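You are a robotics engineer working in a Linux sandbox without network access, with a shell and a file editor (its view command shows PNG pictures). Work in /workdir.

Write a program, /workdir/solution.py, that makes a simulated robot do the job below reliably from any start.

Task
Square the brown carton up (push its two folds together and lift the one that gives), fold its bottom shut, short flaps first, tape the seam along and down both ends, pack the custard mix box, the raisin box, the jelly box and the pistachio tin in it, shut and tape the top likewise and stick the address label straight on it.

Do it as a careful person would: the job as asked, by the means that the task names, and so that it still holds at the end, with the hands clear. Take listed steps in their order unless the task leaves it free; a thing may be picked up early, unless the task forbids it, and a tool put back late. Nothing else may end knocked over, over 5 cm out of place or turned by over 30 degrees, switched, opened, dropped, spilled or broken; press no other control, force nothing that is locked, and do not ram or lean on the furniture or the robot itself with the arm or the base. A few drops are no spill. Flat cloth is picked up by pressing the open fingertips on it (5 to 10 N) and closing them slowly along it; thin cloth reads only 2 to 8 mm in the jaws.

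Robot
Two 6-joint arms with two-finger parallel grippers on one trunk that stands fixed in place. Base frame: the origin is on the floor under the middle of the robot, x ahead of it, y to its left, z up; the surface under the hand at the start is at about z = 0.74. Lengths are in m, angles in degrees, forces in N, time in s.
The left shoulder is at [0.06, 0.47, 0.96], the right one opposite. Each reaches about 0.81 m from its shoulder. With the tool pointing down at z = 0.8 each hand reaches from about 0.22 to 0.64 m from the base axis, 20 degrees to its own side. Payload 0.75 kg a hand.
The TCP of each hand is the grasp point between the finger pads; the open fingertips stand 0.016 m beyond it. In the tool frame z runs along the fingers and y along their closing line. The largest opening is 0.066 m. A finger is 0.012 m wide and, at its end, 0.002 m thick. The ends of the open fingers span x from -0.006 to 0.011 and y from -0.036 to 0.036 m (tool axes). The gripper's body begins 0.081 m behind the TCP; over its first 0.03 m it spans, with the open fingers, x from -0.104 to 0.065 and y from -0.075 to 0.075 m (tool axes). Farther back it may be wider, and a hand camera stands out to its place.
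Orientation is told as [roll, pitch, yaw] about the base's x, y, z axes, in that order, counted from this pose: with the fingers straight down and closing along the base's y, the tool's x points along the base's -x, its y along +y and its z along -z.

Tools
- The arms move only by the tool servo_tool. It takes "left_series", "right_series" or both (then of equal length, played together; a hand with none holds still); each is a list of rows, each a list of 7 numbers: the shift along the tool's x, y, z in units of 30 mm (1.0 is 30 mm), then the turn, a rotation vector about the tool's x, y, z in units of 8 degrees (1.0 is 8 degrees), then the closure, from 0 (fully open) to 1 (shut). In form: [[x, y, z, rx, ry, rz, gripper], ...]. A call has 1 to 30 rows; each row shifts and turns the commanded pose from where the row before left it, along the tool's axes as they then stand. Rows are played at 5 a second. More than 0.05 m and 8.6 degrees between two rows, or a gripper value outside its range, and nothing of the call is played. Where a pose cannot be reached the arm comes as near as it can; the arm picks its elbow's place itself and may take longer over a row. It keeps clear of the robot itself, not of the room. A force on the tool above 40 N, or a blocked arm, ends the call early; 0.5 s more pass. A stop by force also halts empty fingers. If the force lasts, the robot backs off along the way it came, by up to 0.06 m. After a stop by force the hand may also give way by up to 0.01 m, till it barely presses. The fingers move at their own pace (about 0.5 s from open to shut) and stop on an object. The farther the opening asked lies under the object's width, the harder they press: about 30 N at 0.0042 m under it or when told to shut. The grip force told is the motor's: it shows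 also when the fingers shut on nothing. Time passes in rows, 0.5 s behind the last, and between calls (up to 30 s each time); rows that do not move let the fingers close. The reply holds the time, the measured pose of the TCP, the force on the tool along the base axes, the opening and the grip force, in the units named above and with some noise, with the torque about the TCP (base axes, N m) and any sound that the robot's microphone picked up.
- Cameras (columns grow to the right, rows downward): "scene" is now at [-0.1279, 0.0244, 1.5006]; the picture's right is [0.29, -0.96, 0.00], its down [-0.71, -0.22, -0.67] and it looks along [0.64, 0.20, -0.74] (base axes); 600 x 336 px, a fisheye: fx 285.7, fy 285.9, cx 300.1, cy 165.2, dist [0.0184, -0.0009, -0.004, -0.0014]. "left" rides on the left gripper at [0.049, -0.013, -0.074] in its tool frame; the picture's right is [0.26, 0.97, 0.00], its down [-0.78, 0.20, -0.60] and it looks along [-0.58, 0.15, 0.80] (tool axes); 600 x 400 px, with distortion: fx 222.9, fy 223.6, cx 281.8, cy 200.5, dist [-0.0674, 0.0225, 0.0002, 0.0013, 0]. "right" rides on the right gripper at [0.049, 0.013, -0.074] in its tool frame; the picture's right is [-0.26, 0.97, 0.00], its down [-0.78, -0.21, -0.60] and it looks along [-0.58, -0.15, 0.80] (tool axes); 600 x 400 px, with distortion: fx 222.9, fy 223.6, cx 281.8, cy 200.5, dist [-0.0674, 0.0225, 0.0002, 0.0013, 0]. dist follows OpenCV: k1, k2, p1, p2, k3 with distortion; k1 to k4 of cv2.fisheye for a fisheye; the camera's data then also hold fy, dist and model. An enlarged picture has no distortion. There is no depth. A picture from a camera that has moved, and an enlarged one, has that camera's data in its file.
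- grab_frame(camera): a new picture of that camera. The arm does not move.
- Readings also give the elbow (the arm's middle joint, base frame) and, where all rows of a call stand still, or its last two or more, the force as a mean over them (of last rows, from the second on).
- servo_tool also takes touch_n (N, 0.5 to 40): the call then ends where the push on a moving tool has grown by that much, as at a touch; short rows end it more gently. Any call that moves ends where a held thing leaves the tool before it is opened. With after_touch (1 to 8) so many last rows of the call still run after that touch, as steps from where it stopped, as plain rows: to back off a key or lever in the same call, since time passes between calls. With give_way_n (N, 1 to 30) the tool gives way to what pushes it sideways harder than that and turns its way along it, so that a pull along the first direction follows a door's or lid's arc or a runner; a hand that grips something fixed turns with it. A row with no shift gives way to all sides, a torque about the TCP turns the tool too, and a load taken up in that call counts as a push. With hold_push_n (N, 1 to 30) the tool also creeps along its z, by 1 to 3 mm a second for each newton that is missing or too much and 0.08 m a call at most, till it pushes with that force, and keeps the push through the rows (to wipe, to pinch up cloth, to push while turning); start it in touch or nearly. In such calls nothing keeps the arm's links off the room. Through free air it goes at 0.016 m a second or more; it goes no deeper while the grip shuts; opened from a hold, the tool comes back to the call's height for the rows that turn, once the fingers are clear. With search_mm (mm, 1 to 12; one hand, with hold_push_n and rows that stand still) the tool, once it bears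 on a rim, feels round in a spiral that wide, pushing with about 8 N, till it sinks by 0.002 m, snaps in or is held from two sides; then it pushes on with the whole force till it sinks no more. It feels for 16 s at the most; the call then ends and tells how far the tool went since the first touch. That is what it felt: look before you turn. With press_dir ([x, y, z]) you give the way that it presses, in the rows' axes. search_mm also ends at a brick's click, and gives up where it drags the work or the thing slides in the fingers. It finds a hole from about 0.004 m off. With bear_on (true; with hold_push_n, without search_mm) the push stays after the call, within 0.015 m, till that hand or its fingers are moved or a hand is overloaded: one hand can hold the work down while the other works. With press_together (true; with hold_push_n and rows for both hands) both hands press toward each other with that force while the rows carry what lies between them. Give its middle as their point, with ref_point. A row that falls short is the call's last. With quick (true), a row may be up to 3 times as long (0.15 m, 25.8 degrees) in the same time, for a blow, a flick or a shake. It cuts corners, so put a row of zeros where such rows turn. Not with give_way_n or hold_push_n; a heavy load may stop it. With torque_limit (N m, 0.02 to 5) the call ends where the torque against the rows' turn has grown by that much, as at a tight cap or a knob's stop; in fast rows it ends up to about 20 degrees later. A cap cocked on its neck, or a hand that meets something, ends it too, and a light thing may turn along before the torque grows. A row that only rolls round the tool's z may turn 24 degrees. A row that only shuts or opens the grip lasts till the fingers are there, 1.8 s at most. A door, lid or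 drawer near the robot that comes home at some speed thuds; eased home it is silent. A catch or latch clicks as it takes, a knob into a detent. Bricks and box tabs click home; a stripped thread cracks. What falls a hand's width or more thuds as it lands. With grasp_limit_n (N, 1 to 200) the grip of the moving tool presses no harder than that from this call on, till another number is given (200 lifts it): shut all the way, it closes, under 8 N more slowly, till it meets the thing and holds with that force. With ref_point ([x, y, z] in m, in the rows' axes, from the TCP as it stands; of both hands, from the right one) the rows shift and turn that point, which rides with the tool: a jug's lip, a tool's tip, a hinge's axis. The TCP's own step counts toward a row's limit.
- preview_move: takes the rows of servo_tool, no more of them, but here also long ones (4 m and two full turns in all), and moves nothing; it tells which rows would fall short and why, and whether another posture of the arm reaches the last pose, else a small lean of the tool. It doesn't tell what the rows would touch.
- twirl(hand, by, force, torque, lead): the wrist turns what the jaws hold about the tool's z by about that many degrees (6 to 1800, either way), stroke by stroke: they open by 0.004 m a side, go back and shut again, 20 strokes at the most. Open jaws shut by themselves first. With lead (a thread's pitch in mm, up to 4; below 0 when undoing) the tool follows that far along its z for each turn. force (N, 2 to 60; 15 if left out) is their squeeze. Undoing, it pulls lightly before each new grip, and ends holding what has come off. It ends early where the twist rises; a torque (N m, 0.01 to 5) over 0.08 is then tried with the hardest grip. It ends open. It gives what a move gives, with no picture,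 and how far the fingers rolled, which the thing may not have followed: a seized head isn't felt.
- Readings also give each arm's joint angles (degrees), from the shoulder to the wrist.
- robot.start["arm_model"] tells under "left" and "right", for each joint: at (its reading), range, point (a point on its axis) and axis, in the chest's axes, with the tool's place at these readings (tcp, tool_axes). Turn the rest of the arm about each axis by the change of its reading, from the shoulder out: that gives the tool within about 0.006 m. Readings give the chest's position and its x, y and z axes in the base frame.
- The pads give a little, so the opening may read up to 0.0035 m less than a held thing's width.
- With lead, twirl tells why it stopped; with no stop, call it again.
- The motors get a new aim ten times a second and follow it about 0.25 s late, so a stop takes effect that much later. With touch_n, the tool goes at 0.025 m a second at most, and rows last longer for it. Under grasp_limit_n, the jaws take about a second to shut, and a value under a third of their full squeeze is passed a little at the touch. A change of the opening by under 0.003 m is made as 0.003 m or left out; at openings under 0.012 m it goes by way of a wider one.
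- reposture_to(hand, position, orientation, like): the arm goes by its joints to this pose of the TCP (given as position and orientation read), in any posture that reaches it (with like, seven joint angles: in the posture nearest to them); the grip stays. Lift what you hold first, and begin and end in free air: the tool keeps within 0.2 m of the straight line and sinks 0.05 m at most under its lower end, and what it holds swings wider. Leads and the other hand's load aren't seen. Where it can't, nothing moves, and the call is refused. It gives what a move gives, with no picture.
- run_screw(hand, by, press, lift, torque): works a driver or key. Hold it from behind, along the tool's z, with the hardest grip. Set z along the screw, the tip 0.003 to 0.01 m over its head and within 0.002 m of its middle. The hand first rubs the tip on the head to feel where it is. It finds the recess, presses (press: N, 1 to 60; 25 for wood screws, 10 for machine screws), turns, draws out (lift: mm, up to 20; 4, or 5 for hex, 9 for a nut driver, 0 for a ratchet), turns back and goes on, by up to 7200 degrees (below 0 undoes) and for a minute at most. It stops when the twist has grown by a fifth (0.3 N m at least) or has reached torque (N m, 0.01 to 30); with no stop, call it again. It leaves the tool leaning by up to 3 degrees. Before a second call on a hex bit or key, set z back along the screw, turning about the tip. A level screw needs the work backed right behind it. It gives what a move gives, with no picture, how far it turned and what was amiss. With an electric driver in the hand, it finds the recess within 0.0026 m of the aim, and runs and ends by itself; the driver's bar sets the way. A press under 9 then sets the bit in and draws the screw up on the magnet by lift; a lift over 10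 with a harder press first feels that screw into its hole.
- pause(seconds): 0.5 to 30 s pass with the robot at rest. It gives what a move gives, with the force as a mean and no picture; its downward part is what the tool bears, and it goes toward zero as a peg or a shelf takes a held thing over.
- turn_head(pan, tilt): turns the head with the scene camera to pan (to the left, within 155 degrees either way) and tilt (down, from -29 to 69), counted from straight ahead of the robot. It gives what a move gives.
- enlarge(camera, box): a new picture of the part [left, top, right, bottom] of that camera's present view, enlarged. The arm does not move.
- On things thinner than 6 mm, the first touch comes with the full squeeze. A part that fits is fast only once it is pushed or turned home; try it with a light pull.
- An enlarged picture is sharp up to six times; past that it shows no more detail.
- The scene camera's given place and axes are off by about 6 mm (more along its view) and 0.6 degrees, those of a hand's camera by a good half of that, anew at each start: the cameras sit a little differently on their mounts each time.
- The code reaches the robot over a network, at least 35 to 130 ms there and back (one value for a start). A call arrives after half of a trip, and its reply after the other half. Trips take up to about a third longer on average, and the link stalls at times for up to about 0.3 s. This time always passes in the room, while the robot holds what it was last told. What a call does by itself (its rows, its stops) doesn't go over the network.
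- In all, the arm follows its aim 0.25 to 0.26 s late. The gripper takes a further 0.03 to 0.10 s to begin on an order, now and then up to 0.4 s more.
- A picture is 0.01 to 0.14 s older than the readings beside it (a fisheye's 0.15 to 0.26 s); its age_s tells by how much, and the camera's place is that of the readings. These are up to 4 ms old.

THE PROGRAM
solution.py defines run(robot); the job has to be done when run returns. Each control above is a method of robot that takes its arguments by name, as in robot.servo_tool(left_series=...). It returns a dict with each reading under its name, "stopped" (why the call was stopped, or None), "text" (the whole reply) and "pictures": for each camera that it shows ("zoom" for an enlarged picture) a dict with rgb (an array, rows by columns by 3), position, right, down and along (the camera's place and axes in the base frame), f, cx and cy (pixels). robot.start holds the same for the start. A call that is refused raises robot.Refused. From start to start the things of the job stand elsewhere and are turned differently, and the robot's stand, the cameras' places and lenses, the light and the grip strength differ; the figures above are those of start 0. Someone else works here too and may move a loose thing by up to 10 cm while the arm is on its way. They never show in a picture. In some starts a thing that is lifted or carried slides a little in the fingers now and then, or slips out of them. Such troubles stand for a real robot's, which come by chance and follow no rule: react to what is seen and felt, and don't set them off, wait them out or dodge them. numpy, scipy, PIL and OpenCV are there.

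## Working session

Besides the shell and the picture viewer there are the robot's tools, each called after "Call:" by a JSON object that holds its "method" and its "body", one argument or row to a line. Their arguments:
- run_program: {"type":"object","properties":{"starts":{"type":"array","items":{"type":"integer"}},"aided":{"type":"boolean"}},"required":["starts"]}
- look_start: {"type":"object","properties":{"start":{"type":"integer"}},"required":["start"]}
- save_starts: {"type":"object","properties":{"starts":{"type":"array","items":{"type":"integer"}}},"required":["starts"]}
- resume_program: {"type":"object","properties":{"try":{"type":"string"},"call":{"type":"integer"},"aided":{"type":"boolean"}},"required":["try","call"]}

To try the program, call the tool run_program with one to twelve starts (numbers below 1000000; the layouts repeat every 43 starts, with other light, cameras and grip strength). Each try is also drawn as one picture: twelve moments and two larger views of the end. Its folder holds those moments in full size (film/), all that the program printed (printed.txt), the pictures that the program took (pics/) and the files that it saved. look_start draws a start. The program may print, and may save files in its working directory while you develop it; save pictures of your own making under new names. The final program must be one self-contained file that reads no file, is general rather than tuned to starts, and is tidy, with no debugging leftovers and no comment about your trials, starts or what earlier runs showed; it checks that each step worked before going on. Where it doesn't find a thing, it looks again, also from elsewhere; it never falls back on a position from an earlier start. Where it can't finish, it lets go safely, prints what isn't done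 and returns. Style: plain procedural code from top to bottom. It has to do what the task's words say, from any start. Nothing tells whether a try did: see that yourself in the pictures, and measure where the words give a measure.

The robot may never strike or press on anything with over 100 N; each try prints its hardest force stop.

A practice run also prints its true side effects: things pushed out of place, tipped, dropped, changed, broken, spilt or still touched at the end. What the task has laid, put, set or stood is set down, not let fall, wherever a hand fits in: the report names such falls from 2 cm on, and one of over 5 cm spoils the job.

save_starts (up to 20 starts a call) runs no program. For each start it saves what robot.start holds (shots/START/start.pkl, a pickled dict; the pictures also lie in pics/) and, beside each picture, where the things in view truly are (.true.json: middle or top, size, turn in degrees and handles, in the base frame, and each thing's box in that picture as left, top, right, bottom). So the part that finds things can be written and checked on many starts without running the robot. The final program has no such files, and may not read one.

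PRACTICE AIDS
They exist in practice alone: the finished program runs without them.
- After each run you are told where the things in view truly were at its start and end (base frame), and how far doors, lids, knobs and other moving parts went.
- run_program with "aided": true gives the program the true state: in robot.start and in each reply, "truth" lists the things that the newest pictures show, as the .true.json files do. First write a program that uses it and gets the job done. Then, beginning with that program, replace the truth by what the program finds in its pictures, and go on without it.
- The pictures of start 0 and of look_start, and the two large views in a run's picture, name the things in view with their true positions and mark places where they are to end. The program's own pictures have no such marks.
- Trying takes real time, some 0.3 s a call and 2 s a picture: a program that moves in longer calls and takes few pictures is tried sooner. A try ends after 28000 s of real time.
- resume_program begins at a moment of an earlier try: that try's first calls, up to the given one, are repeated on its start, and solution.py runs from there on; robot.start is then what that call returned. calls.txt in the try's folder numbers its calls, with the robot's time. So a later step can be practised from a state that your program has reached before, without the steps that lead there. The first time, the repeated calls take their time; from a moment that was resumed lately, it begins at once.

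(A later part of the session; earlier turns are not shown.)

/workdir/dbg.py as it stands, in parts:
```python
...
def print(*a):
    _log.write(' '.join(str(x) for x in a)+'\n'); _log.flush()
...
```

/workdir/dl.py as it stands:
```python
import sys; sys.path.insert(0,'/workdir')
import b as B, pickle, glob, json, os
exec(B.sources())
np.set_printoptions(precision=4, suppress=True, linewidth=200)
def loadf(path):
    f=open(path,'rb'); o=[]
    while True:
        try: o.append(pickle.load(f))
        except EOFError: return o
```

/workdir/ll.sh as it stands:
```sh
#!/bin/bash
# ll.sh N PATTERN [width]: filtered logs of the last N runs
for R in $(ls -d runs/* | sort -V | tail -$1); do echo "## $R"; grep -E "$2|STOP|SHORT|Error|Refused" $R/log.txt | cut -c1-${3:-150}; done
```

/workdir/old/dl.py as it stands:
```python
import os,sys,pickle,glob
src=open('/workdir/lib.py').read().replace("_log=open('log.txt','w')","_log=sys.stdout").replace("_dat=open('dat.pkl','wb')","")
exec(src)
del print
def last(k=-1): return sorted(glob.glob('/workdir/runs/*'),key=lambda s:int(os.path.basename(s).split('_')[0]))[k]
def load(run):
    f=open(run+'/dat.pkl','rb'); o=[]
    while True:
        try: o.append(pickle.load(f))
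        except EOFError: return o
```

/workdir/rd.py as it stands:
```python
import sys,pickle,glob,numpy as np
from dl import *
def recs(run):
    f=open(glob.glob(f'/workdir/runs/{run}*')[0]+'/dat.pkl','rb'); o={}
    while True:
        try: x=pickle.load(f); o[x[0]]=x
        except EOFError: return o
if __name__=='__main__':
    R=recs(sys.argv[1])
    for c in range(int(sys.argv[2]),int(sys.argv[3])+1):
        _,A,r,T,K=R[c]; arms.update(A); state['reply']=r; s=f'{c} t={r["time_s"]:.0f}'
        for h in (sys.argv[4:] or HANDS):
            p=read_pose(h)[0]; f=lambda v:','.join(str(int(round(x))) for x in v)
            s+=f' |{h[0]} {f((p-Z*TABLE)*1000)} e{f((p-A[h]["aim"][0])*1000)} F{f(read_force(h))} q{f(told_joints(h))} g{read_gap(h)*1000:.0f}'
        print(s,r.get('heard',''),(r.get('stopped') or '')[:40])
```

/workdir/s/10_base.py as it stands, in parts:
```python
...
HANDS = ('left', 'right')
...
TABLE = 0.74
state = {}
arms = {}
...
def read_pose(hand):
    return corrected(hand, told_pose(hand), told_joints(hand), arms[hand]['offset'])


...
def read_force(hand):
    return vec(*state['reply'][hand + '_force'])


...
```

Call:
{"method": "run_program", "body": {
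  "starts": [0,1,5,7,9,14,15,17],
  "aided": true
}}

```text
start 0: the program ran to its end; ended at 1178 s after 599 calls; force stops 0; side effects: none; picture: runs/080_start0/film.png
truly, at the start (base frame, m): custard mix box middle [0.314, 0.103, 0.771], turned -85.0 degrees; brown carton inside top [0.299, -0.126, 0.818], turned -94.0 degrees; raisin box middle [0.425, 0.102, 0.765], turned -85.0 degrees; jelly box middle [0.421, 0.222, 0.764], turned -1.0 degrees; pistachio tin middle [0.31, 0.228, 0.771], turned -88.0 degrees; address label middle [0.557, 0.116, 0.815], turned -94.0 degrees; brown carton left wall middle [0.348, -0.099, 0.748], turned to 2.0 degrees (shut 90.0, open 0.0); brown carton left bottom flap middle [0.26, -0.093, 0.748], turned to 0.0 degrees (shut 90.0, open 0.0); brown carton front bottom flap middle [0.255, -0.123, 0.742], turned to 0.0 degrees (shut 90.0, open 0.0); brown carton left top flap middle [0.435, -0.105, 0.748], turned to 0.0 degrees (shut 90.0, open 0.0); goods board middle [0.373, 0.16, 0.745], turned -88.0 degrees; brown carton front top flap middle [0.437, -0.135, 0.742], turned to 0.0 degrees (shut 90.0, open 0.0); label feeder middle [0.583, 0.114, 0.777], turned -94.0 degrees; brown carton back wall middle [0.336, -0.279, 0.751], turned to 178.0 degrees (shut 90.0, open 0.0); brown carton back bottom flap middle [0.244, -0.272, 0.751], turned to 0.0 degrees (shut 90.0, open 0.0); brown carton back top flap middle [0.427, -0.285, 0.751], turned to 0.0 degrees (shut 90.0, open 0.0)
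truly, at the end (base frame, m): brown carton middle [0.442, -0.173, 0.795], turned -58.0 degrees; raisin box middle [0.351, -0.177, 0.805], turned 122.0 degrees; address label middle [0.349, -0.228, 0.85], turned -147.0 degrees; red tape gun middle [0.506, -0.552, 0.769], turned 0.0 degrees; brown carton right top flap middle [0.414, -0.273, 0.844], turned to 89.8 degrees (shut 90.0, open 0.0); brown carton right wall middle [0.435, -0.305, 0.795], turned to 89.0 degrees (shut 90.0, open 0.0); goods board middle [0.373, 0.16, 0.745], turned -88.0 degrees; brown carton back top flap middle [0.346, -0.236, 0.848], turned to 90.1 degrees (shut 90.0, open 0.0); brown carton back wall middle [0.313, -0.256, 0.795], turned to 91.0 degrees (shut 90.0, open 0.0)
truly, parts that move: brown carton left wall turns from 90 (shut) to 0 (open) degrees: 2 at the start, 2 to 133.8 on the way, 89 at the end; brown carton left bottom flap turns from 90 (shut) to 0 (open) degrees: 0 at the start, 0 to 97.8 on the way, 89.7 at the end; brown carton front bottom flap turns from 90 (shut) to 0 (open) degrees: 0 at the start, -3.2 to 90.3 on the way, 90 at the end; brown carton left top flap turns from 90 (shut) to 0 (open) degrees: 0 at the start, 0 to 96.9 on the way, 89.8 at the end; brown carton front top flap turns from 90 (shut) to 0 (open) degrees: 0 at the start, -51.2 to 90.3 on the way, 90.1 at the end; brown carton back wall turns from 90 (shut) to 0 (open) degrees: 178 at the start, 46.2 to 178 on the way, 91 at the end; brown carton back bottom flap turns from 90 (shut) to 0 (open) degrees: 0 at the start, -10.9 to 90.3 on the way, 90 at the end; brown carton back top flap turns from 90 (shut) to 0 (open) degrees: 0 at the start, -48.2 to 90.3 on the way, 90.1 at the end

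start 1: the program ran to its end; ended at 1108 s after 557 calls; force stops 0; side effects: none; picture: runs/080_start1/film.png
truly, at the start (base frame, m): brown carton middle [0.396, -0.12, 0.742], turned -88.0 degrees; custard mix box middle [0.338, 0.145, 0.771], turned -87.0 degrees; brown carton inside top [0.349, -0.121, 0.818], turned -88.0 degrees; raisin box middle [0.448, 0.14, 0.765], turned -87.0 degrees; jelly box middle [0.448, 0.26, 0.764], turned -3.0 degrees; pistachio tin middle [0.338, 0.27, 0.771], turned -90.0 degrees; address label middle [0.591, 0.16, 0.815], turned -122.0 degrees; goods board middle [0.398, 0.2, 0.745], turned -90.0 degrees; brown carton left bottom flap middle [0.308, -0.093, 0.748], turned to 0.0 degrees (shut 90.0, open 0.0); brown carton front bottom flap middle [0.305, -0.123, 0.742], turned to 0.0 degrees (shut 90.0, open 0.0); brown carton left wall middle [0.395, -0.089, 0.748], turned to 2.0 degrees (shut 90.0, open 0.0); brown carton back bottom flap middle [0.31, -0.273, 0.751], turned to 0.0 degrees (shut 90.0, open 0.0); brown carton left top flap middle [0.482, -0.086, 0.748], turned to 0.0 degrees (shut 90.0, open 0.0); label feeder middle [0.613, 0.146, 0.777], turned -122.0 degrees; brown carton front top flap middle [0.487, -0.116, 0.742], turned to 0.0 degrees (shut 90.0, open 0.0); brown carton back wall middle [0.402, -0.269, 0.751], turned to 178.0 degrees (shut 90.0, open 0.0)
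truly, at the end (base frame, m): raisin box middle [0.337, -0.188, 0.805], turned 122.0 degrees; address label middle [0.591, 0.16, 0.815], turned -122.0 degrees; red tape gun middle [0.529, -0.511, 0.769], turned 9.0 degrees; goods board middle [0.398, 0.2, 0.745], turned -90.0 degrees; brown carton right top flap middle [0.398, -0.283, 0.844], turned to 89.9 degrees (shut 90.0, open 0.0); brown carton right wall middle [0.419, -0.315, 0.795], turned to 89.5 degrees (shut 90.0, open 0.0); brown carton back top flap middle [0.329, -0.246, 0.848], turned to 90.2 degrees (shut 90.0, open 0.0); brown carton back wall middle [0.297, -0.267, 0.795], turned to 90.5 degrees (shut 90.0, open 0.0)
truly, parts that move: brown carton left bottom flap turns from 90 (shut) to 0 (open) degrees: 0 at the start, 0 to 98.9 on the way, 89.7 at the end; brown carton front bottom flap turns from 90 (shut) to 0 (open) degrees: 0 at the start, -3 to 90.3 on the way, 90 at the end; brown carton left wall turns from 90 (shut) to 0 (open) degrees: 2 at the start, 2 to 135 on the way, 89.5 at the end; brown carton back bottom flap turns from 90 (shut) to 0 (open) degrees: 0 at the start, -12 to 90.3 on the way, 90 at the end; brown carton left top flap turns from 90 (shut) to 0 (open) degrees: 0 at the start, 0 to 101.3 on the way, 89.9 at the end; brown carton front top flap turns from 90 (shut) to 0 (open) degrees: 0 at the start, -42.8 to 90.3 on the way, 90.2 at the end; brown carton back wall turns from 90 (shut) to 0 (open) degrees: 178 at the start, 45 to 178 on the way, 90.5 at the end; brown carton right bottom flap turns from 90 (shut) to 0 (open) degrees: -0 at the start, -0 to 97.4 on the way, 89.7 at the end

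start 5: the program ran to its end; ended at 1155 s after 591 calls; force stops 0; side effects: none; picture: runs/080_start5/film.png
truly, at the start (base frame, m): brown carton middle [0.412, -0.14, 0.742], turned -74.0 degrees; custard mix box middle [0.325, 0.15, 0.771], turned -103.0 degrees; brown carton inside top [0.366, -0.152, 0.818], turned -74.0 degrees; raisin box middle [0.429, 0.115, 0.765], turned -103.0 degrees; jelly box middle [0.462, 0.231, 0.764], turned -19.0 degrees; pistachio tin middle [0.359, 0.27, 0.771], turned -106.0 degrees; address label middle [0.594, 0.128, 0.815], turned -79.0 degrees; brown carton left bottom flap middle [0.319, -0.134, 0.748], turned to 0.0 degrees (shut 90.0, open 0.0); brown carton left wall middle [0.403, -0.111, 0.748], turned to 2.0 degrees (shut 90.0, open 0.0); brown carton front bottom flap middle [0.324, -0.164, 0.742], turned to 0.0 degrees (shut 90.0, open 0.0); brown carton back bottom flap middle [0.364, -0.309, 0.751], turned to 0.0 degrees (shut 90.0, open 0.0); brown carton back wall middle [0.452, -0.284, 0.751], turned to 178.0 degrees (shut 90.0, open 0.0); brown carton left top flap middle [0.488, -0.087, 0.748], turned to 0.0 degrees (shut 90.0, open 0.0); brown carton front top flap middle [0.5, -0.115, 0.742], turned to 0.0 degrees (shut 90.0, open 0.0); brown carton back top flap middle [0.54, -0.26, 0.751], turned to 0.0 degrees (shut 90.0, open 0.0); goods board middle [0.398, 0.187, 0.745], turned -106.0 degrees
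truly, at the end (base frame, m): brown carton middle [0.447, -0.177, 0.795], turned -62.0 degrees; raisin box middle [0.359, -0.173, 0.805], turned 118.0 degrees; address label middle [0.353, -0.228, 0.85], turned -152.0 degrees; red tape gun middle [0.487, -0.576, 0.769], turned -1.0 degrees; goods board middle [0.398, 0.187, 0.745], turned -106.0 degrees; brown carton right wall middle [0.429, -0.308, 0.795], turned to 89.3 degrees (shut 90.0, open 0.0); brown carton right top flap middle [0.411, -0.274, 0.844], turned to 89.9 degrees (shut 90.0, open 0.0); brown carton back top flap middle [0.345, -0.232, 0.848], turned to 90.2 degrees (shut 90.0, open 0.0); brown carton back wall middle [0.312, -0.25, 0.795], turned to 90.7 degrees (shut 90.0, open 0.0)
truly, parts that move: brown carton left bottom flap turns from 90 (shut) to 0 (open) degrees: 0 at the start, 0 to 101.4 on the way, 89.7 at the end; brown carton left wall turns from 90 (shut) to 0 (open) degrees: 2 at the start, 2 to 135 on the way, 89.3 at the end; brown carton front bottom flap turns from 90 (shut) to 0 (open) degrees: 0 at the start, -2.8 to 90.3 on the way, 90 at the end; brown carton back bottom flap turns from 90 (shut) to 0 (open) degrees: 0 at the start, -11.6 to 90.3 on the way, 90 at the end; brown carton back wall turns from 90 (shut) to 0 (open) degrees: 178 at the start, 45 to 178 on the way, 90.7 at the end; brown carton left top flap turns from 90 (shut) to 0 (open) degrees: 0 at the start, -10.8 to 100.2 on the way, 89.9 at the end; brown carton front top flap turns from 90 (shut) to 0 (open) degrees: 0 at the start, -26.5 to 90.3 on the way, 90.2 at the end; brown carton back top flap turns from 90 (shut) to 0 (open) degrees: 0 at the start, -49.5 to 90.3 on the way, 90.2 at the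 end

start 7: the program ran to its end; ended at 1336 s after 635 calls; force stops 0; side effects: none; picture: runs/080_start7/film.png
truly, at the start (base frame, m): brown carton middle [0.398, -0.175, 0.742], turned -98.0 degrees; custard mix box middle [0.35, 0.13, 0.771], turned -105.0 degrees; brown carton inside top [0.351, -0.169, 0.818], turned -98.0 degrees; raisin box middle [0.453, 0.09, 0.765], turned -105.0 degrees; jelly box middle [0.491, 0.204, 0.764], turned -21.0 degrees; pistachio tin middle [0.389, 0.248, 0.771], turned -108.0 degrees; address label middle [0.64, 0.063, 0.815], turned -98.0 degrees; goods board middle [0.424, 0.163, 0.745], turned -108.0 degrees; brown carton left bottom flap middle [0.315, -0.133, 0.748], turned to 0.0 degrees (shut 90.0, open 0.0); brown carton front bottom flap middle [0.308, -0.163, 0.742], turned to 0.0 degrees (shut 90.0, open 0.0); brown carton left wall middle [0.402, -0.145, 0.748], turned to 2.0 degrees (shut 90.0, open 0.0); brown carton left top flap middle [0.489, -0.157, 0.748], turned to 0.0 degrees (shut 90.0, open 0.0); brown carton back bottom flap middle [0.287, -0.311, 0.751], turned to 0.0 degrees (shut 90.0, open 0.0); brown carton front top flap middle [0.488, -0.187, 0.742], turned to 0.0 degrees (shut 90.0, open 0.0); brown carton back wall middle [0.378, -0.324, 0.751], turned to 178.0 degrees (shut 90.0, open 0.0); brown carton back top flap middle [0.468, -0.336, 0.751], turned to 0.0 degrees (shut 90.0, open 0.0)
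truly, at the end (base frame, m): brown carton middle [0.439, -0.168, 0.795], turned -55.0 degrees; address label middle [0.327, 0.47, 0.958], turned 1.0 degrees; red tape gun middle [0.469, -0.549, 0.769], turned 1.0 degrees; brown carton right top flap middle [0.414, -0.268, 0.844], turned to 89.7 degrees (shut 90.0, open 0.0); brown carton right wall middle [0.436, -0.3, 0.795], turned to 90.0 degrees (shut 90.0, open 0.0); brown carton back top flap middle [0.344, -0.234, 0.848], turned to 89.9 degrees (shut 90.0, open 0.0); brown carton back wall middle [0.312, -0.255, 0.795], turned to 90.0 degrees (shut 90.0, open 0.0); goods board middle [0.424, 0.163, 0.745], turned -108.0 degrees
truly, parts that move: brown carton left bottom flap turns from 90 (shut) to 0 (open) degrees: 0 at the start, 0 to 100 on the way, 89.7 at the end; brown carton front bottom flap turns from 90 (shut) to 0 (open) degrees: 0 at the start, -2.9 to 90.4 on the way, 90 at the end; brown carton left wall turns from 90 (shut) to 0 (open) degrees: 2 at the start, 2 to 135 on the way, 90 at the end; brown carton left top flap turns from 90 (shut) to 0 (open) degrees: 0 at the start, 0 to 98.4 on the way, 89.7 at the end; brown carton back bottom flap turns from 90 (shut) to 0 (open) degrees: 0 at the start, -10.9 to 90.3 on the way, 90 at the end; brown carton front top flap turns from 90 (shut) to 0 (open) degrees: 0 at the start, -42.7 to 90.3 on the way, 90 at the end; brown carton back wall turns from 90 (shut) to 0 (open) degrees: 178 at the start, 45 to 178 on the way, 90 at the end; brown carton back top flap turns from 90 (shut) to 0 (open) degrees: 0 at the start, -51.3 to 90.3 on the way, 89.9 at the end

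start 9: the program ran to its end; ended at 1166 s after 574 calls; force stops 0; side effects: none; picture: runs/080_start9/film.png
truly, at the start (base frame, m): brown carton middle [0.402, -0.173, 0.742], turned -91.0 degrees; custard mix box middle [0.319, 0.089, 0.771], turned -91.0 degrees; brown carton inside top [0.355, -0.172, 0.818], turned -91.0 degrees; raisin box middle [0.428, 0.076, 0.765], turned -91.0 degrees; jelly box middle [0.438, 0.195, 0.764], turned -7.0 degrees; pistachio tin middle [0.329, 0.214, 0.771], turned -94.0 degrees; address label middle [0.623, 0.057, 0.815], turned -116.0 degrees; brown carton left bottom flap middle [0.315, -0.141, 0.748], turned to 0.0 degrees (shut 90.0, open 0.0); brown carton front bottom flap middle [0.311, -0.171, 0.742], turned to 0.0 degrees (shut 90.0, open 0.0); brown carton left wall middle [0.403, -0.143, 0.748], turned to 2.0 degrees (shut 90.0, open 0.0); brown carton left top flap middle [0.49, -0.145, 0.748], turned to 0.0 degrees (shut 90.0, open 0.0); brown carton front top flap middle [0.493, -0.175, 0.742], turned to 0.0 degrees (shut 90.0, open 0.0); brown carton back bottom flap middle [0.307, -0.321, 0.751], turned to 0.0 degrees (shut 90.0, open 0.0); brown carton back wall middle [0.399, -0.323, 0.751], turned to 178.0 degrees (shut 90.0, open 0.0); goods board middle [0.383, 0.139, 0.745], turned -94.0 degrees; brown carton back top flap middle [0.49, -0.325, 0.751], turned to 0.0 degrees (shut 90.0, open 0.0)
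truly, at the end (base frame, m): brown carton middle [0.436, -0.183, 0.795], turned -56.0 degrees; raisin box middle [0.348, -0.189, 0.805], turned 124.0 degrees; address label middle [0.342, -0.243, 0.85], turned -146.0 degrees; red tape gun middle [0.466, -0.577, 0.769], turned -3.0 degrees; brown carton right top flap middle [0.411, -0.282, 0.844], turned to 89.9 degrees (shut 90.0, open 0.0); brown carton right wall middle [0.432, -0.314, 0.795], turned to 90.0 degrees (shut 90.0, open 0.0); brown carton back top flap middle [0.34, -0.247, 0.848], turned to 90.2 degrees (shut 90.0, open 0.0); brown carton back wall middle [0.308, -0.268, 0.795], turned to 90.0 degrees (shut 90.0, open 0.0)
truly, parts that move: brown carton left bottom flap turns from 90 (shut) to 0 (open) degrees: 0 at the start, 0 to 100.7 on the way, 89.7 at the end; brown carton front bottom flap turns from 90 (shut) to 0 (open) degrees: 0 at the start, -4.1 to 90.3 on the way, 90 at the end; brown carton left wall turns from 90 (shut) to 0 (open) degrees: 2 at the start, 2 to 133.9 on the way, 90 at the end; brown carton left top flap turns from 90 (shut) to 0 (open) degrees: 0 at the start, 0 to 101.5 on the way, 89.9 at the end; brown carton front top flap turns from 90 (shut) to 0 (open) degrees: 0 at the start, -39 to 90.3 on the way, 90.2 at the end; brown carton back bottom flap turns from 90 (shut) to 0 (open) degrees: 0 at the start, -9.4 to 90.3 on the way, 90 at the end; brown carton back wall turns from 90 (shut) to 0 (open) degrees: 178 at the start, 46.1 to 178 on the way, 90 at the end; brown carton back top flap turns from 90 (shut) to 0 (open) degrees: 0 at the start, -50.6 to 90.3 on the way, 90.2 at the end

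start 14: the program ran to its end; ended at 387 s after 192 calls; force stops 0; side effects: none; picture: runs/080_start14/film.png
truly, at the start (base frame, m): custard mix box middle [0.311, 0.326, 0.771], turned -169.0 degrees; brown carton inside top [0.351, -0.057, 0.818], turned 7.0 degrees; raisin box middle [0.321, 0.217, 0.765], turned -169.0 degrees; jelly box middle [0.44, 0.234, 0.764], turned -85.0 degrees; pistachio tin middle [0.434, 0.344, 0.771], turned -172.0 degrees; address label middle [0.619, 0.224, 0.815], turned -114.0 degrees; brown carton left wall middle [0.315, -0.014, 0.748], turned to 2.0 degrees (shut 90.0, open 0.0); brown carton left bottom flap middle [0.326, -0.101, 0.748], turned to 0.0 degrees (shut 90.0, open 0.0); brown carton front bottom flap middle [0.356, -0.101, 0.742], turned to 0.0 degrees (shut 90.0, open 0.0); brown carton left top flap middle [0.305, 0.073, 0.748], turned to 0.0 degrees (shut 90.0, open 0.0); brown carton front top flap middle [0.334, 0.08, 0.742], turned to 0.0 degrees (shut 90.0, open 0.0); goods board middle [0.374, 0.275, 0.745], turned -172.0 degrees; brown carton back wall middle [0.494, 0.007, 0.751], turned to 178.0 degrees (shut 90.0, open 0.0); brown carton back bottom flap middle [0.505, -0.083, 0.751], turned to 0.0 degrees (shut 90.0, open 0.0); brown carton back top flap middle [0.483, 0.098, 0.751], turned to 0.0 degrees (shut 90.0, open 0.0); label feeder middle [0.643, 0.213, 0.777], turned -114.0 degrees
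truly, at the end (base frame, m): brown carton middle [0.342, 0.475, 0.764], turned -99.0 degrees; address label middle [0.619, 0.224, 0.815], turned -114.0 degrees; brown carton left wall middle [0.346, 0.505, 0.763], turned to 2.0 degrees (shut 90.0, open 0.0); brown carton back wall middle [0.319, 0.333, 0.809], turned to 178.0 degrees (shut 90.0, open 0.0); brown carton left top flap middle [0.432, 0.494, 0.77], turned to -0.0 degrees (shut 90.0, open 0.0); brown carton front top flap middle [0.432, 0.463, 0.771], turned to 0.4 degrees (shut 90.0, open 0.0); brown carton left bottom flap middle [0.259, 0.517, 0.757], turned to -1.2 degrees (shut 90.0, open 0.0); brown carton front bottom flap middle [0.251, 0.487, 0.758], turned to 1.6 degrees (shut 90.0, open 0.0); brown carton back top flap middle [0.41, 0.321, 0.816], turned to -0.3 degrees (shut 90.0, open 0.0); brown carton back bottom flap middle [0.229, 0.345, 0.801], turned to 0.2 degrees (shut 90.0, open 0.0); red tape gun middle [0.407, -0.473, 0.769], turned 31.0 degrees; goods board middle [0.374, 0.275, 0.745], turned -172.0 degrees
truly, parts that move: brown carton left wall turns from 90 (shut) to 0 (open) degrees: 2 at the start, 2 to 2.1 on the way, 2 at the end; brown carton left bottom flap turns from 90 (shut) to 0 (open) degrees: 0 at the start, -1.2 to 0.2 on the way, -1.2 at the end; brown carton front bottom flap turns from 90 (shut) to 0 (open) degrees: 0 at the start, 0 to 1.6 on the way, 1.6 at the end; brown carton left top flap turns from 90 (shut) to 0 (open) degrees: 0 at the start, 0 to 0.3 on the way, -0 at the end; brown carton front top flap turns from 90 (shut) to 0 (open) degrees: 0 at the start, -0.1 to 0.4 on the way, 0.4 at the end; brown carton back wall turns from 90 (shut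) to 0 (open) degrees: 178 at the start, 178 to 178 on the way, 178 at the end; brown carton back bottom flap turns from 90 (shut) to 0 (open) degrees: 0 at the start, -0.1 to 0.7 on the way, 0.2 at the end; brown carton back top flap turns from 90 (shut) to 0 (open) degrees: 0 at the start, -0.3 to 1 on the way, -0.3 at the end

start 15: the program ran to its end; ended at 281 s after 144 calls; force stops 1, the hardest at 40 N; side effects: none; picture: runs/080_start15/film.png
truly, at the start (base frame, m): brown carton middle [0.36, -0.169, 0.742], turned -66.0 degrees; custard mix box middle [0.299, 0.081, 0.771], turned -94.0 degrees; brown carton inside top [0.316, -0.188, 0.818], turned -66.0 degrees; raisin box middle [0.408, 0.062, 0.765], turned -94.0 degrees; jelly box middle [0.423, 0.181, 0.764], turned -10.0 degrees; pistachio tin middle [0.315, 0.205, 0.771], turned -97.0 degrees; address label middle [0.596, 0.016, 0.815], turned -89.0 degrees; brown carton left wall middle [0.347, -0.142, 0.748], turned to 2.0 degrees (shut 90.0, open 0.0); brown carton left top flap middle [0.428, -0.107, 0.748], turned to 0.0 degrees (shut 90.0, open 0.0); brown carton front top flap middle [0.443, -0.133, 0.742], turned to 0.0 degrees (shut 90.0, open 0.0); brown carton left bottom flap middle [0.267, -0.177, 0.748], turned to 0.0 degrees (shut 90.0, open 0.0); brown carton front bottom flap middle [0.276, -0.206, 0.742], turned to 0.0 degrees (shut 90.0, open 0.0); brown carton back wall middle [0.42, -0.307, 0.751], turned to 178.0 degrees (shut 90.0, open 0.0); brown carton back top flap middle [0.503, -0.27, 0.751], turned to 0.0 degrees (shut 90.0, open 0.0); brown carton back bottom flap middle [0.336, -0.343, 0.751], turned to 0.0 degrees (shut 90.0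, open 0.0); goods board middle [0.366, 0.128, 0.745], turned -97.0 degrees
truly, at the end (base frame, m): brown carton middle [0.383, -0.27, 0.742], turned -97.0 degrees; brown carton inside top [0.337, -0.264, 0.818], turned -97.0 degrees; address label middle [0.596, 0.016, 0.815], turned -89.0 degrees; red tape gun middle [0.399, -0.629, 0.769], turned 3.0 degrees; brown carton right wall middle [0.361, -0.444, 0.769], turned to 21.3 degrees (shut 90.0, open 0.0); brown carton right bottom flap middle [0.274, -0.432, 0.769], turned to 0.1 degrees (shut 90.0, open 0.0); brown carton back wall middle [0.365, -0.408, 0.8], turned to 158.7 degrees (shut 90.0, open 0.0); brown carton back bottom flap middle [0.275, -0.396, 0.8], turned to 0.3 degrees (shut 90.0, open 0.0); brown carton right top flap middle [0.447, -0.455, 0.769], turned to -0.0 degrees (shut 90.0, open 0.0); brown carton back top flap middle [0.456, -0.42, 0.8], turned to 0.3 degrees (shut 90.0, open 0.0)
truly, parts that move: brown carton left wall turns from 90 (shut) to 0 (open) degrees: 2 at the start, 2 to 69.2 on the way, 21.3 at the end; brown carton left top flap turns from 90 (shut) to 0 (open) degrees: 0 at the start, 0 to 0.2 on the way, 0.2 at the end; brown carton front top flap turns from 90 (shut) to 0 (open) degrees: 0 at the start, 0 to 0.1 on the way, 0.1 at the end; brown carton left bottom flap turns from 90 (shut) to 0 (open) degrees: 0 at the start, 0 to 0.1 on the way, 0.1 at the end; brown carton front bottom flap turns from 90 (shut) to 0 (open) degrees: 0 at the start, 0 to 0.2 on the way, 0.2 at the end; brown carton back wall turns from 90 (shut) to 0 (open) degrees: 178 at the start, 110.8 to 178 on the way, 158.7 at the end; brown carton back top flap turns from 90 (shut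) to 0 (open) degrees: 0 at the start, 0 to 0.3 on the way, 0.3 at the end; brown carton back bottom flap turns from 90 (shut) to 0 (open) degrees: 0 at the start, 0 to 0.3 on the way, 0.3 at the end

start 17: the program ran to its end; ended at 1230 s after 611 calls; force stops 0; side effects: none; picture: runs/080_start17/film.png
truly, at the start (base frame, m): brown carton middle [0.401, -0.031, 0.742], turned -71.0 degrees; custard mix box middle [0.324, 0.178, 0.771], turned -88.0 degrees; brown carton inside top [0.356, -0.046, 0.818], turned -71.0 degrees; raisin box middle [0.434, 0.171, 0.765], turned -88.0 degrees; jelly box middle [0.435, 0.291, 0.764], turned -4.0 degrees; pistachio tin middle [0.325, 0.303, 0.771], turned -91.0 degrees; address label middle [0.603, 0.163, 0.815], turned -59.0 degrees; goods board middle [0.384, 0.232, 0.745], turned -91.0 degrees; brown carton left bottom flap middle [0.308, -0.031, 0.748], turned to 0.0 degrees (shut 90.0, open 0.0); brown carton left wall middle [0.391, -0.003, 0.748], turned to 2.0 degrees (shut 90.0, open 0.0); brown carton front bottom flap middle [0.314, -0.06, 0.742], turned to 0.0 degrees (shut 90.0, open 0.0); brown carton left top flap middle [0.474, 0.025, 0.748], turned to 0.0 degrees (shut 90.0, open 0.0); brown carton back bottom flap middle [0.362, -0.202, 0.751], turned to 0.0 degrees (shut 90.0, open 0.0); brown carton back wall middle [0.449, -0.173, 0.751], turned to 178.0 degrees (shut 90.0, open 0.0); brown carton front top flap middle [0.487, -0.002, 0.742], turned to 0.0 degrees (shut 90.0, open 0.0); brown carton back top flap middle [0.535, -0.144, 0.751], turned to 0.0 degrees (shut 90.0, open 0.0)
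truly, at the end (base frame, m): brown carton middle [0.443, -0.175, 0.795], turned -62.0 degrees; raisin box middle [0.352, -0.169, 0.805], turned 118.0 degrees; address label middle [0.348, -0.227, 0.851], turned -153.0 degrees; goods board middle [0.384, 0.232, 0.745], turned -91.0 degrees; red tape gun middle [0.52, -0.419, 0.769], turned -9.0 degrees; brown carton right wall middle [0.424, -0.305, 0.795], turned to 89.9 degrees (shut 90.0, open 0.0); brown carton right top flap middle [0.406, -0.271, 0.844], turned to 89.9 degrees (shut 90.0, open 0.0); brown carton back top flap middle [0.34, -0.228, 0.848], turned to 90.3 degrees (shut 90.0, open 0.0)
truly, parts that move: brown carton left bottom flap turns from 90 (shut) to 0 (open) degrees: 0 at the start, 0 to 105.8 on the way, 89.7 at the end; brown carton left wall turns from 90 (shut) to 0 (open) degrees: 2 at the start, 2 to 135 on the way, 89.9 at the end; brown carton front bottom flap turns from 90 (shut) to 0 (open) degrees: 0 at the start, -2.9 to 90.3 on the way, 90 at the end; brown carton left top flap turns from 90 (shut) to 0 (open) degrees: 0 at the start, -10.8 to 103.3 on the way, 89.9 at the end; brown carton back bottom flap turns from 90 (shut) to 0 (open) degrees: 0 at the start, -9.4 to 90.3 on the way, 90 at the end; brown carton back wall turns from 90 (shut) to 0 (open) degrees: 178 at the start, 45 to 178 on the way, 90.1 at the end; brown carton front top flap turns from 90 (shut) to 0 (open) degrees: 0 at the start, -27.3 to 90.3 on the way, 90.2 at the end; brown carton back top flap turns from 90 (shut) to 0 (open) degrees: 0 at the start, -50.3 to 90.3 on the way, 90.3 at the end
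```

```bash
cd /workdir; ./ll.sh 8 'TROUBLE|MOVED|NOT TAPED|GAVE|END|^LAB' 170
```

```text
## runs/080_start0
SHORT 130 [('left hand out of reach, approached as far as the arm can', "row 13 (row 13: the arm can't take that pose from this posture; short by 0.005 m and 7.0 degrees)
STOP 384 stopped in row 4 (right hand): the held thing left the tool; the commanded pose is now the measured one
TROUBLE [384] pack the jelly box: a move was stopped in row 4 (right hand): the held thing left the tool; the commanded pose is now the measured one play:236<swing:295<se
LAB uvz=5,-32,110 yaw=1 tilt=0 z=[0.85, 0.85] c=379,-215
== END [599] t=1177.6
## runs/080_start1
NOT TAPED
TROUBLE [521] stick the label on: the right hand cannot reach [0.502 0.219 0.875] swing:282<take_label:1522<label_carton:1659<attempt:1686
TROUBLE [534] stick the label on: the right hand cannot reach [0.502 0.219 0.875] swing:282<take_label:1522<label_carton:1659<attempt:1686
TROUBLE [547] stick the label on: the right hand cannot reach [0.502 0.22  0.875] swing:282<take_label:1522<label_carton:1659<attempt:1686
GAVE UP
## runs/080_start5
LAB uvz=0,-31,110 yaw=0 tilt=0 z=[0.85, 0.85] c=380,-214
== END [591] t=1154.7
## runs/080_start7
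NOT TAPED
NOT TAPED
TROUBLE [573] stick the label on: the label is not to be seen find:639<take_label:1538<label_carton:1659<attempt:1686
TROUBLE [599] stick the label on: the label is not to be seen find:639<take_label:1513<label_carton:1659<attempt:1686
TROUBLE [625] stick the label on: the label is not to be seen find:639<take_label:1513<label_carton:1659<attempt:1686
GAVE UP
## runs/080_start9
LAB uvz=1,-38,110 yaw=0 tilt=0 z=[0.85, 0.851] c=374,-223
== END [574] t=1165.3
## runs/080_start14
TROUBLE [132] square the carton up: the carton is not to be seen find:639<find_carton:814<open_carton:1617<attempt:1686
STOP 160 stopped in row 6 (right hand): the arm was blocked (hand on something outside); the commanded pose is now the 
TROUBLE [160] square the carton up: a move was stopped in row 6 (right hand): the arm was blocked (hand on something outside); the commanded pose is now the measured one 
TROUBLE [182] square the carton up: the carton is not to be seen find:639<find_thing:724<find_flat:840<lay_ready:911<open_carton:1612
GAVE UP
## runs/080_start15
STOP 84 stopped in row 3 (left hand): the force on the tool passed its limit at 40 N (the readings are from after the 
TROUBLE [84] square the carton up: a move was stopped in row 3 (left hand): the force on the tool passed its limit at 40 N (the readings are from after the stop); the com
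TROUBLE [110] square the carton up: the left hand cannot reach [ 0.408 -0.143  0.75 ] commands:205<play:218<move:262<square_up:947<open_carton:1613
TROUBLE [134] square the carton up: the carton is not to be seen find:639<find_thing:724<find_flat:840<lay_ready:911<open_carton:1612
GAVE UP
## runs/080_start17
STOP 135 stopped in row 20 (left hand): the arm was blocked; the commanded pose is now the measured one
TROUBLE [135] shut and tape the bottom: a move was stopped in row 20 (left hand): the arm was blocked; the commanded pose is now the measured one play:236<move:262<fold_l
SHORT 144 [('left hand out of reach, approached as far as the arm can', 'row 9 (row 9: joint 6 at its end (1 is at the shoulder); short by 0.022 m and 4.0 degrees)')]
LAB uvz=0,-31,111 yaw=-2 tilt=0 z=[0.85, 0.852] c=375,-212
== END [611] t=1229.4
```

```bash
cd /workdir; sed -n '/== 1 /,$p' runs/080_start14/log.txt | cut -c1-170 | head -40; python3 rd.py 080_start15 81 85 | cut -c1-200
```

```text
== 1 square the carton up [50] t=101.4
[52] seen 7 scene 427,6 [6.4] 0.63 169
ink [0.0075 0.0275]
flat [  0.4184   0.0038 186.8781] 0.05172957516480847 goal [ 0.39 -0.11 81.  ] 0.019373326838049647
  lies [-0.9 -0.4] 0.71 160
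[61] carry 0.0 [0.494, 0.007, 0.751] 7.0 |l 404,136,6 e1,1,1 F-4,11,4 |r 436,-128,6 e1,-1,1 F-2,-11,2
[62] carry 0.2 [0.493, -0.036, 0.751] -7.0 |l 431,109,7 e4,3,2 F-4,12,2 |r 402,-156,6 e7,0,1 F5,-3,-1
[63] carry 0.5 [0.482, -0.083, 0.751] -21.0 |l 457,75,6 e7,4,1 F-4,14,2 |r 363,-175,6 e5,1,1 F2,-3,-2
[64] carry 0.8 [0.466, -0.127, 0.751] -35.0 |l 480,33,7 e9,5,2 F-2,14,2 |r 327,-188,6 e4,2,1 F-1,-3,-3
[65] carry 1.0 [0.447, -0.169, 0.751] -49.0 |l 499,-16,8 e10,6,3 F-1,12,6 |r 297,-195,6 e5,3,1 F-3,-2,-2
[70] seen 8 scene 392,-110 [130.8] 0.82 219
ink [0.0308 0.0077]
flat [  0.3918  -0.1102 130.7813] 0.0411948106311788 goal [ 0.39 -0.11 81.  ] 0.019373326838049647
  lies [-0.3 -0.1] 0.85 142
[78] carry 0.0 [0.437, -0.171, 0.751] -49.0 |l 293,46,2 e1,1,0 F-6,9,4 |r 530,-232,3 e-1,-1,-2 F9,-4,-4
[79] carry 0.2 [0.423, -0.182, 0.751] -60.0 |l 325,61,2 e-3,-2,0 F-9,12,4 |r 501,-261,3 e1,-3,-2 F9,-4,-3
[80] carry 0.5 [0.409, -0.188, 0.751] -73.0 |l 364,71,2 e-2,-1,0 F-8,14,4 |r 467,-282,4 e2,-4,-1 F7,-6,-3
[81] carry 0.8 [0.394, -0.19, 0.752] -85.0 |l 404,74,2 e-1,1,0 F-6,12,4 |r 430,-294,4 e3,-4,-1 F6,-6,-3
[82] carry 1.0 [0.38, -0.188, 0.753] -98.0 |l 446,68,1 e2,3,-1 F-3,14,4 |r 391,-298,5 e4,-5,0 F2,-8,-4
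[87] seen 9 scene 389,-109 [81.9] 0.76 226
ink [0.0352 0.0078]
flat [ 0.3888 -0.1089 81.84  ] 0.016268420443455063 goal [ 0.39 -0.11 81.  ] 0.019373326838049647
  lies [ 0.1 -0.2] 0.76 219
[119] seen 10 scene 275,-97 [123.5  -1.4   0.   -1.2  -0.3   1.1] 0.06 14
[122] seen 11 scene 273,-97 [123.8  -1.1   0.   -1.8   0.   -2.2] 0.05 12
[125] seen 12 right 327,-82 [39.9 -6.9  0.   0.  -2.2  0. ] 0.05 8
[130] seen 13 left 430,-34 [ 90.5  -3.3 -13.2  -0.8   0.    0. ] 0.30 69
TROUBLE [132] square the carton up: the carton is not to be seen find:639<find_carton:814<open_carton:1617<attempt:1686
[143] seen 14 scene 389,-78 [79.5] 0.77 234
ink [0.0354 0.008 ]
flat [ 0.3888 -0.078  79.4261] 0.027351209222843675 goal [ 0.39 -0.11 81.  ] 0.019373326838049647
  lies [ 0.1 -0.1] 0.77 225
STOP 160 stopped in row 6 (right hand): the arm was blocked (hand on something outside); the commanded pose is now the 
TROUBLE [160] square the carton up: a move was stopped in row 6 (right hand): the arm was blocked (hand on something outside); the commanded pose is now the measured one 
[180] seen 15 left 218,-104 [5.8] 0.05 6
TROUBLE [182] square the carton up: the carton is not to be seen find:639<find_thing:724<find_flat:840<lay_ready:911<open_carton:1612
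GAVE UP
81 t=159 |l 389,-53,2 e5,3,0 F0,15,4 q53,57,58,22,48,35 g0 |r 360,-408,81 e2,-11,0 F-2,-17,1 q-14,13,133,51,54,-52 g0  
82 t=161 |l 398,-54,2 e15,15,-3 F-7,22,3 q52,59,55,20,50,38 g0 |r 363,-399,114 e4,-17,2 F-3,-15,2 q-15,10,133,52,59,-50 g0  
83 t=162 |l 413,-71,3 e32,28,-5 F-7,26,4 q52,64,45,20,53,40 g0 |r 360,-410,128 e2,-15,0 F-2,-13,2 q-19,9,132,52,64,-51 g0  
84 t=163 |l 416,-76,2 e0,0,0 F4,-5,-1 q52,64,45,21,51,39 g0 |r 361,-413,132 e0,0,0 F2,-1,0 q-20,9,131,52,66,-51 g0  stopped in row 3 (left hand): the force 
85 t=164 |l 416,-76,2 e0,0,0 F-1,1,0 q52,64,45,21,51,39 g0 |r 361,-413,132 e0,0,0 F-1,0,-1 q-20,9,131,52,66,-51 g23  
```

View /workdir/runs/080_start14/film.png

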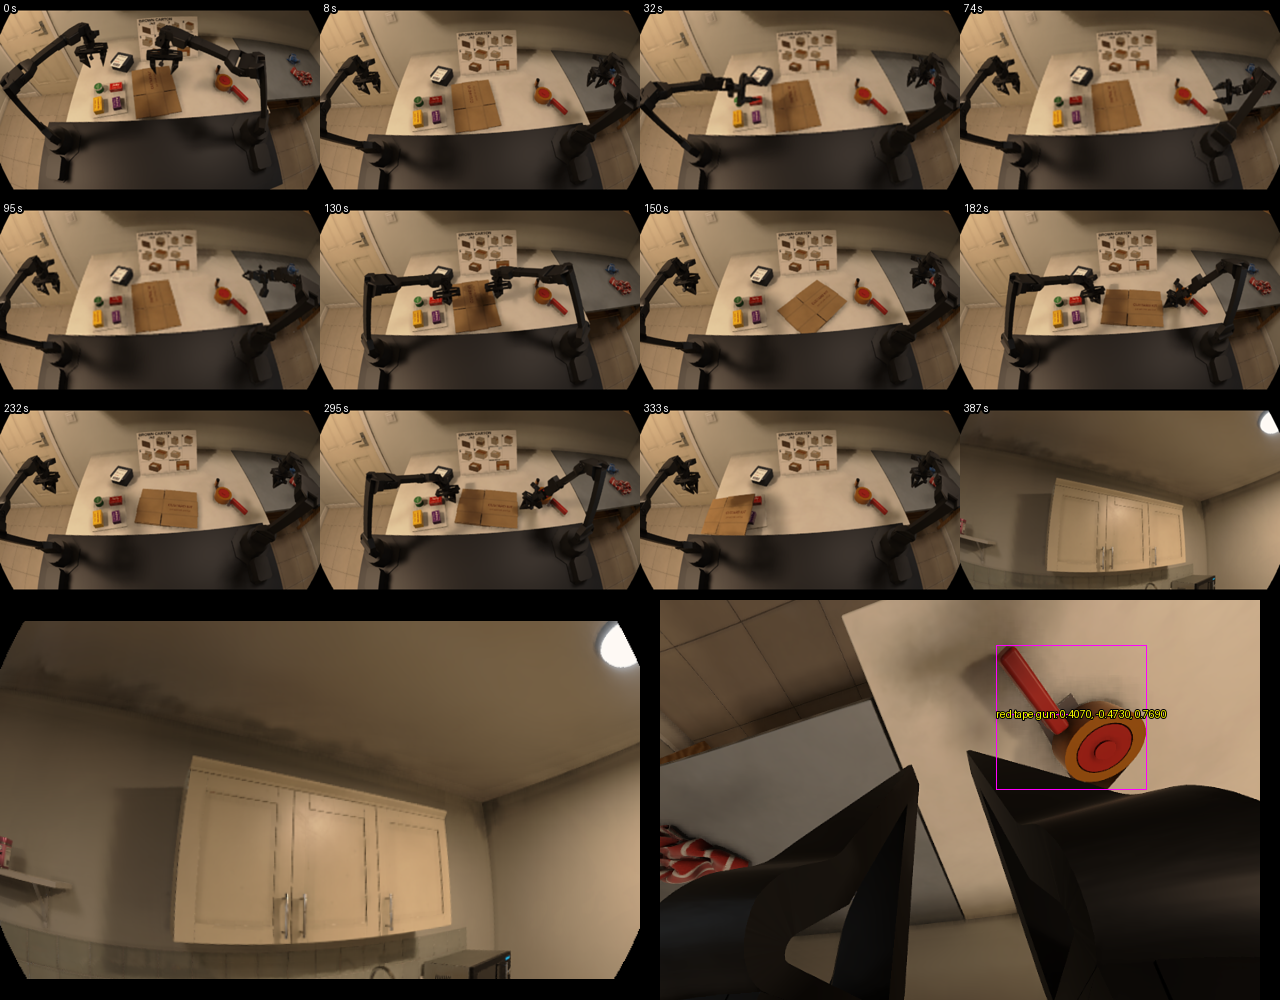

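```bash
cd /workdir && python3 rd.py 080_start14 91 104 | sed 's/ q[-0-9,]* g[0-9]*//g' | cut -c1-140; echo; python3 rd.py 080_start14 148 161 | sed 's/ q[-0-9,]* g[0-9]*//g'| cut -c1-140; echo; for s in 0 1 5 7 9 17 15; do python3 - <<E
from rd import *
import re
R=recs('080_start$s'); f=lambda v:','.join(str(int(round(x))) for x in v)
cs=[c for c in sorted(R) if abs(np.linalg.norm(R[c][1]['left']['push'])-15)<.1][:2]
s='$s '
for c in [cs[0]-1]+cs+[cs[1]+1,cs[1]+3]:
    _,A,r,T,K=R[c]; arms.update(A); state['reply']=r
    s+=' || '+' '.join(f"{h[0]} z{(read_pose(h)[0][2]-TABLE)*1000:.0f} ey{(read_pose(h)[0]-A[h]['aim'][0])[1]*1000:.0f} F{read_force(h)[1]:.0f}" for h in HANDS)
print(s)
E
done
```

```text
91 t=182 |l 416,84,19 e0,3,-1 F0,1,2 |r 364,-294,21 e2,5,1 F-3,-1,2  
92 t=182 |l 416,84,19 e0,3,-1 F0,1,2 |r 364,-294,21 e2,5,1 F-3,-1,2  
93 t=182 |l 416,84,19 e0,3,-1 F0,1,2 |r 364,-294,21 e2,5,1 F-3,-1,2  
94 t=183 |l 418,82,3 e2,1,1 F0,0,1 |r 363,-296,9 e1,3,1 F-2,-1,1  
95 t=185 |l 415,71,4 e1,-1,2 F-3,6,2 |r 363,-289,7 e-1,-2,-1 F-3,-5,2  
96 t=186 |l 376,31,9 e-39,-42,7 F-3,1,1 |r 351,-263,11 e-12,24,3 F-3,0,-1  
97 t=187 |l 381,32,10 e-33,-39,8 F-2,4,1 |r 352,-262,35 e-11,23,6 F3,0,-5  
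98 t=189 |l 388,37,10 e-27,-34,8 F-2,1,0 |r 356,-262,61 e-8,16,4 F0,0,-4  
99 t=191 |l 395,44,9 e-20,-28,7 F-2,1,1 |r 360,-255,85 e-6,13,4 F2,1,-3  
100 t=192 |l 400,41,10 e-13,-16,4 F-4,4,1 |r 361,-248,113 e-6,6,1 F0,0,-3  
101 t=194 |l 398,6,11 e-9,-12,2 F-4,4,0 |r 358,-272,125 e-7,3,-2 F3,2,-3  
102 t=196 |l 394,-25,12 e-8,-11,3 F-2,3,2 |r 355,-287,136 e-8,3,-2 F3,1,-3  
103 t=197 |l 394,-41,11 e-5,-7,1 F0,0,1 |r 359,-280,149 e-6,0,-2 F0,-1,-3  
104 t=199 |l 393,-44,11 e-6,-7,1 F0,-1,2 |r 367,-249,156 e-2,-2,0 F1,-1,-3  

148 t=295 |l 425,114,20 e1,3,0 F-1,1,1 |r 355,-268,21 e2,-1,1 F-2,-1,2  
149 t=295 |l 425,114,20 e1,3,0 F-1,1,1 |r 355,-268,21 e2,-1,1 F-2,-1,2  
150 t=297 |l 425,112,2 e1,2,0 F0,0,2 |r 354,-268,8 e0,-1,0 F-3,0,2  
151 t=298 |l 425,102,3 e3,0,1 F-3,7,3 |r 358,-257,7 e2,-2,-1 F-4,-6,3  
152 t=300 |l 426,101,4 e3,-1,2 F-1,20,7 |r 357,-256,8 e2,-1,0 F-6,-19,1  
153 t=301 |l 426,101,4 e4,0,2 F-2,20,5 |r 356,-255,29 e0,-2,-1 F0,-15,-4  
154 t=303 |l 423,91,8 e1,-10,6 F2,8,7 |r 357,-245,58 e-1,1,0 F-2,-12,-2  
155 t=304 |l 423,92,8 e1,-9,6 F1,10,11 |r 361,-240,78 e1,-5,-3 F2,-13,-2  
156 t=306 |l 427,91,11 e7,6,6 F-5,17,13 |r 363,-230,109 e2,-6,-3 F-3,-13,-1  
157 t=308 |l 435,59,13 e24,18,4 F-2,16,8 |r 357,-252,127 e1,-2,0 F2,-6,-1  
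158 t=310 |l 440,31,14 e36,26,5 F-2,19,11 |r 356,-274,139 e3,-5,1 F1,-10,1  
159 t=311 |l 447,17,17 e47,35,7 F1,24,15 |r 364,-278,152 e9,-15,1 F-3,-17,2  
160 t=313 |l 452,19,18 e0,0,0 F0,2,3 |r 386,-279,158 e0,0,0 F1,1,0  stopped in row 6 (right hand): the arm w
161 t=314 |l 454,21,18 e3,2,1 F-2,3,4 |r 388,-283,158 e1,-4,0 F-2,-2,0  

0  || l z2 ey-1 F7 r z8 ey1 F-3 || l z2 ey-2 F16 r z10 ey2 F-18 || l z2 ey-1 F19 r z32 ey3 F-16 || l z2 ey-2 F14 r z59 ey2 F-12 || l z5 ey-3 F10 r z115 ey1 F-4
1  || l z4 ey-1 F6 r z7 ey-2 F-5 || l z9 ey-42 F1 r z11 ey24 F-0 || l z10 ey-39 F4 r z35 ey23 F0 || l z10 ey-34 F1 r z61 ey16 F-0 || l z10 ey-16 F4 r z113 ey6 F-0
5  || l z3 ey-2 F11 r z9 ey-0 F-5 || l z4 ey-3 F20 r z10 ey-1 F-19 || l z4 ey-3 F20 r z33 ey-1 F-16 || l z4 ey-3 F16 r z60 ey-1 F-12 || l z4 ey-1 F12 r z116 ey-1 F-6
7  || l z2 ey-1 F9 r z8 ey0 F-5 || l z3 ey-2 F23 r z9 ey1 F-18 || l z3 ey-2 F22 r z32 ey1 F-18 || l z3 ey-2 F15 r z60 ey1 F-12 || l z5 ey1 F13 r z113 ey1 F-6
9  || l z2 ey-0 F8 r z7 ey-1 F-4 || l z2 ey-0 F16 r z7 ey0 F-18 || l z2 ey0 F22 r z32 ey-1 F-17 || l z2 ey-1 F13 r z60 ey-0 F-12 || l z5 ey2 F13 r z113 ey-0 F-5
17  || l z2 ey0 F7 r z8 ey-0 F-4 || l z2 ey-0 F22 r z8 ey0 F-17 || l z2 ey1 F20 r z32 ey1 F-15 || l z2 ey0 F16 r z60 ey2 F-12 || l z5 ey1 F11 r z116 ey1 F-5
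15  || l z3 ey-0 F10 r z9 ey-1 F-5 || l z3 ey-1 F17 r z11 ey-1 F-19 || l z3 ey0 F19 r z31 ey-2 F-17 || l z3 ey1 F19 r z59 ey-6 F-16 || l z2 ey15 F22 r z114 ey-17 F-15
```

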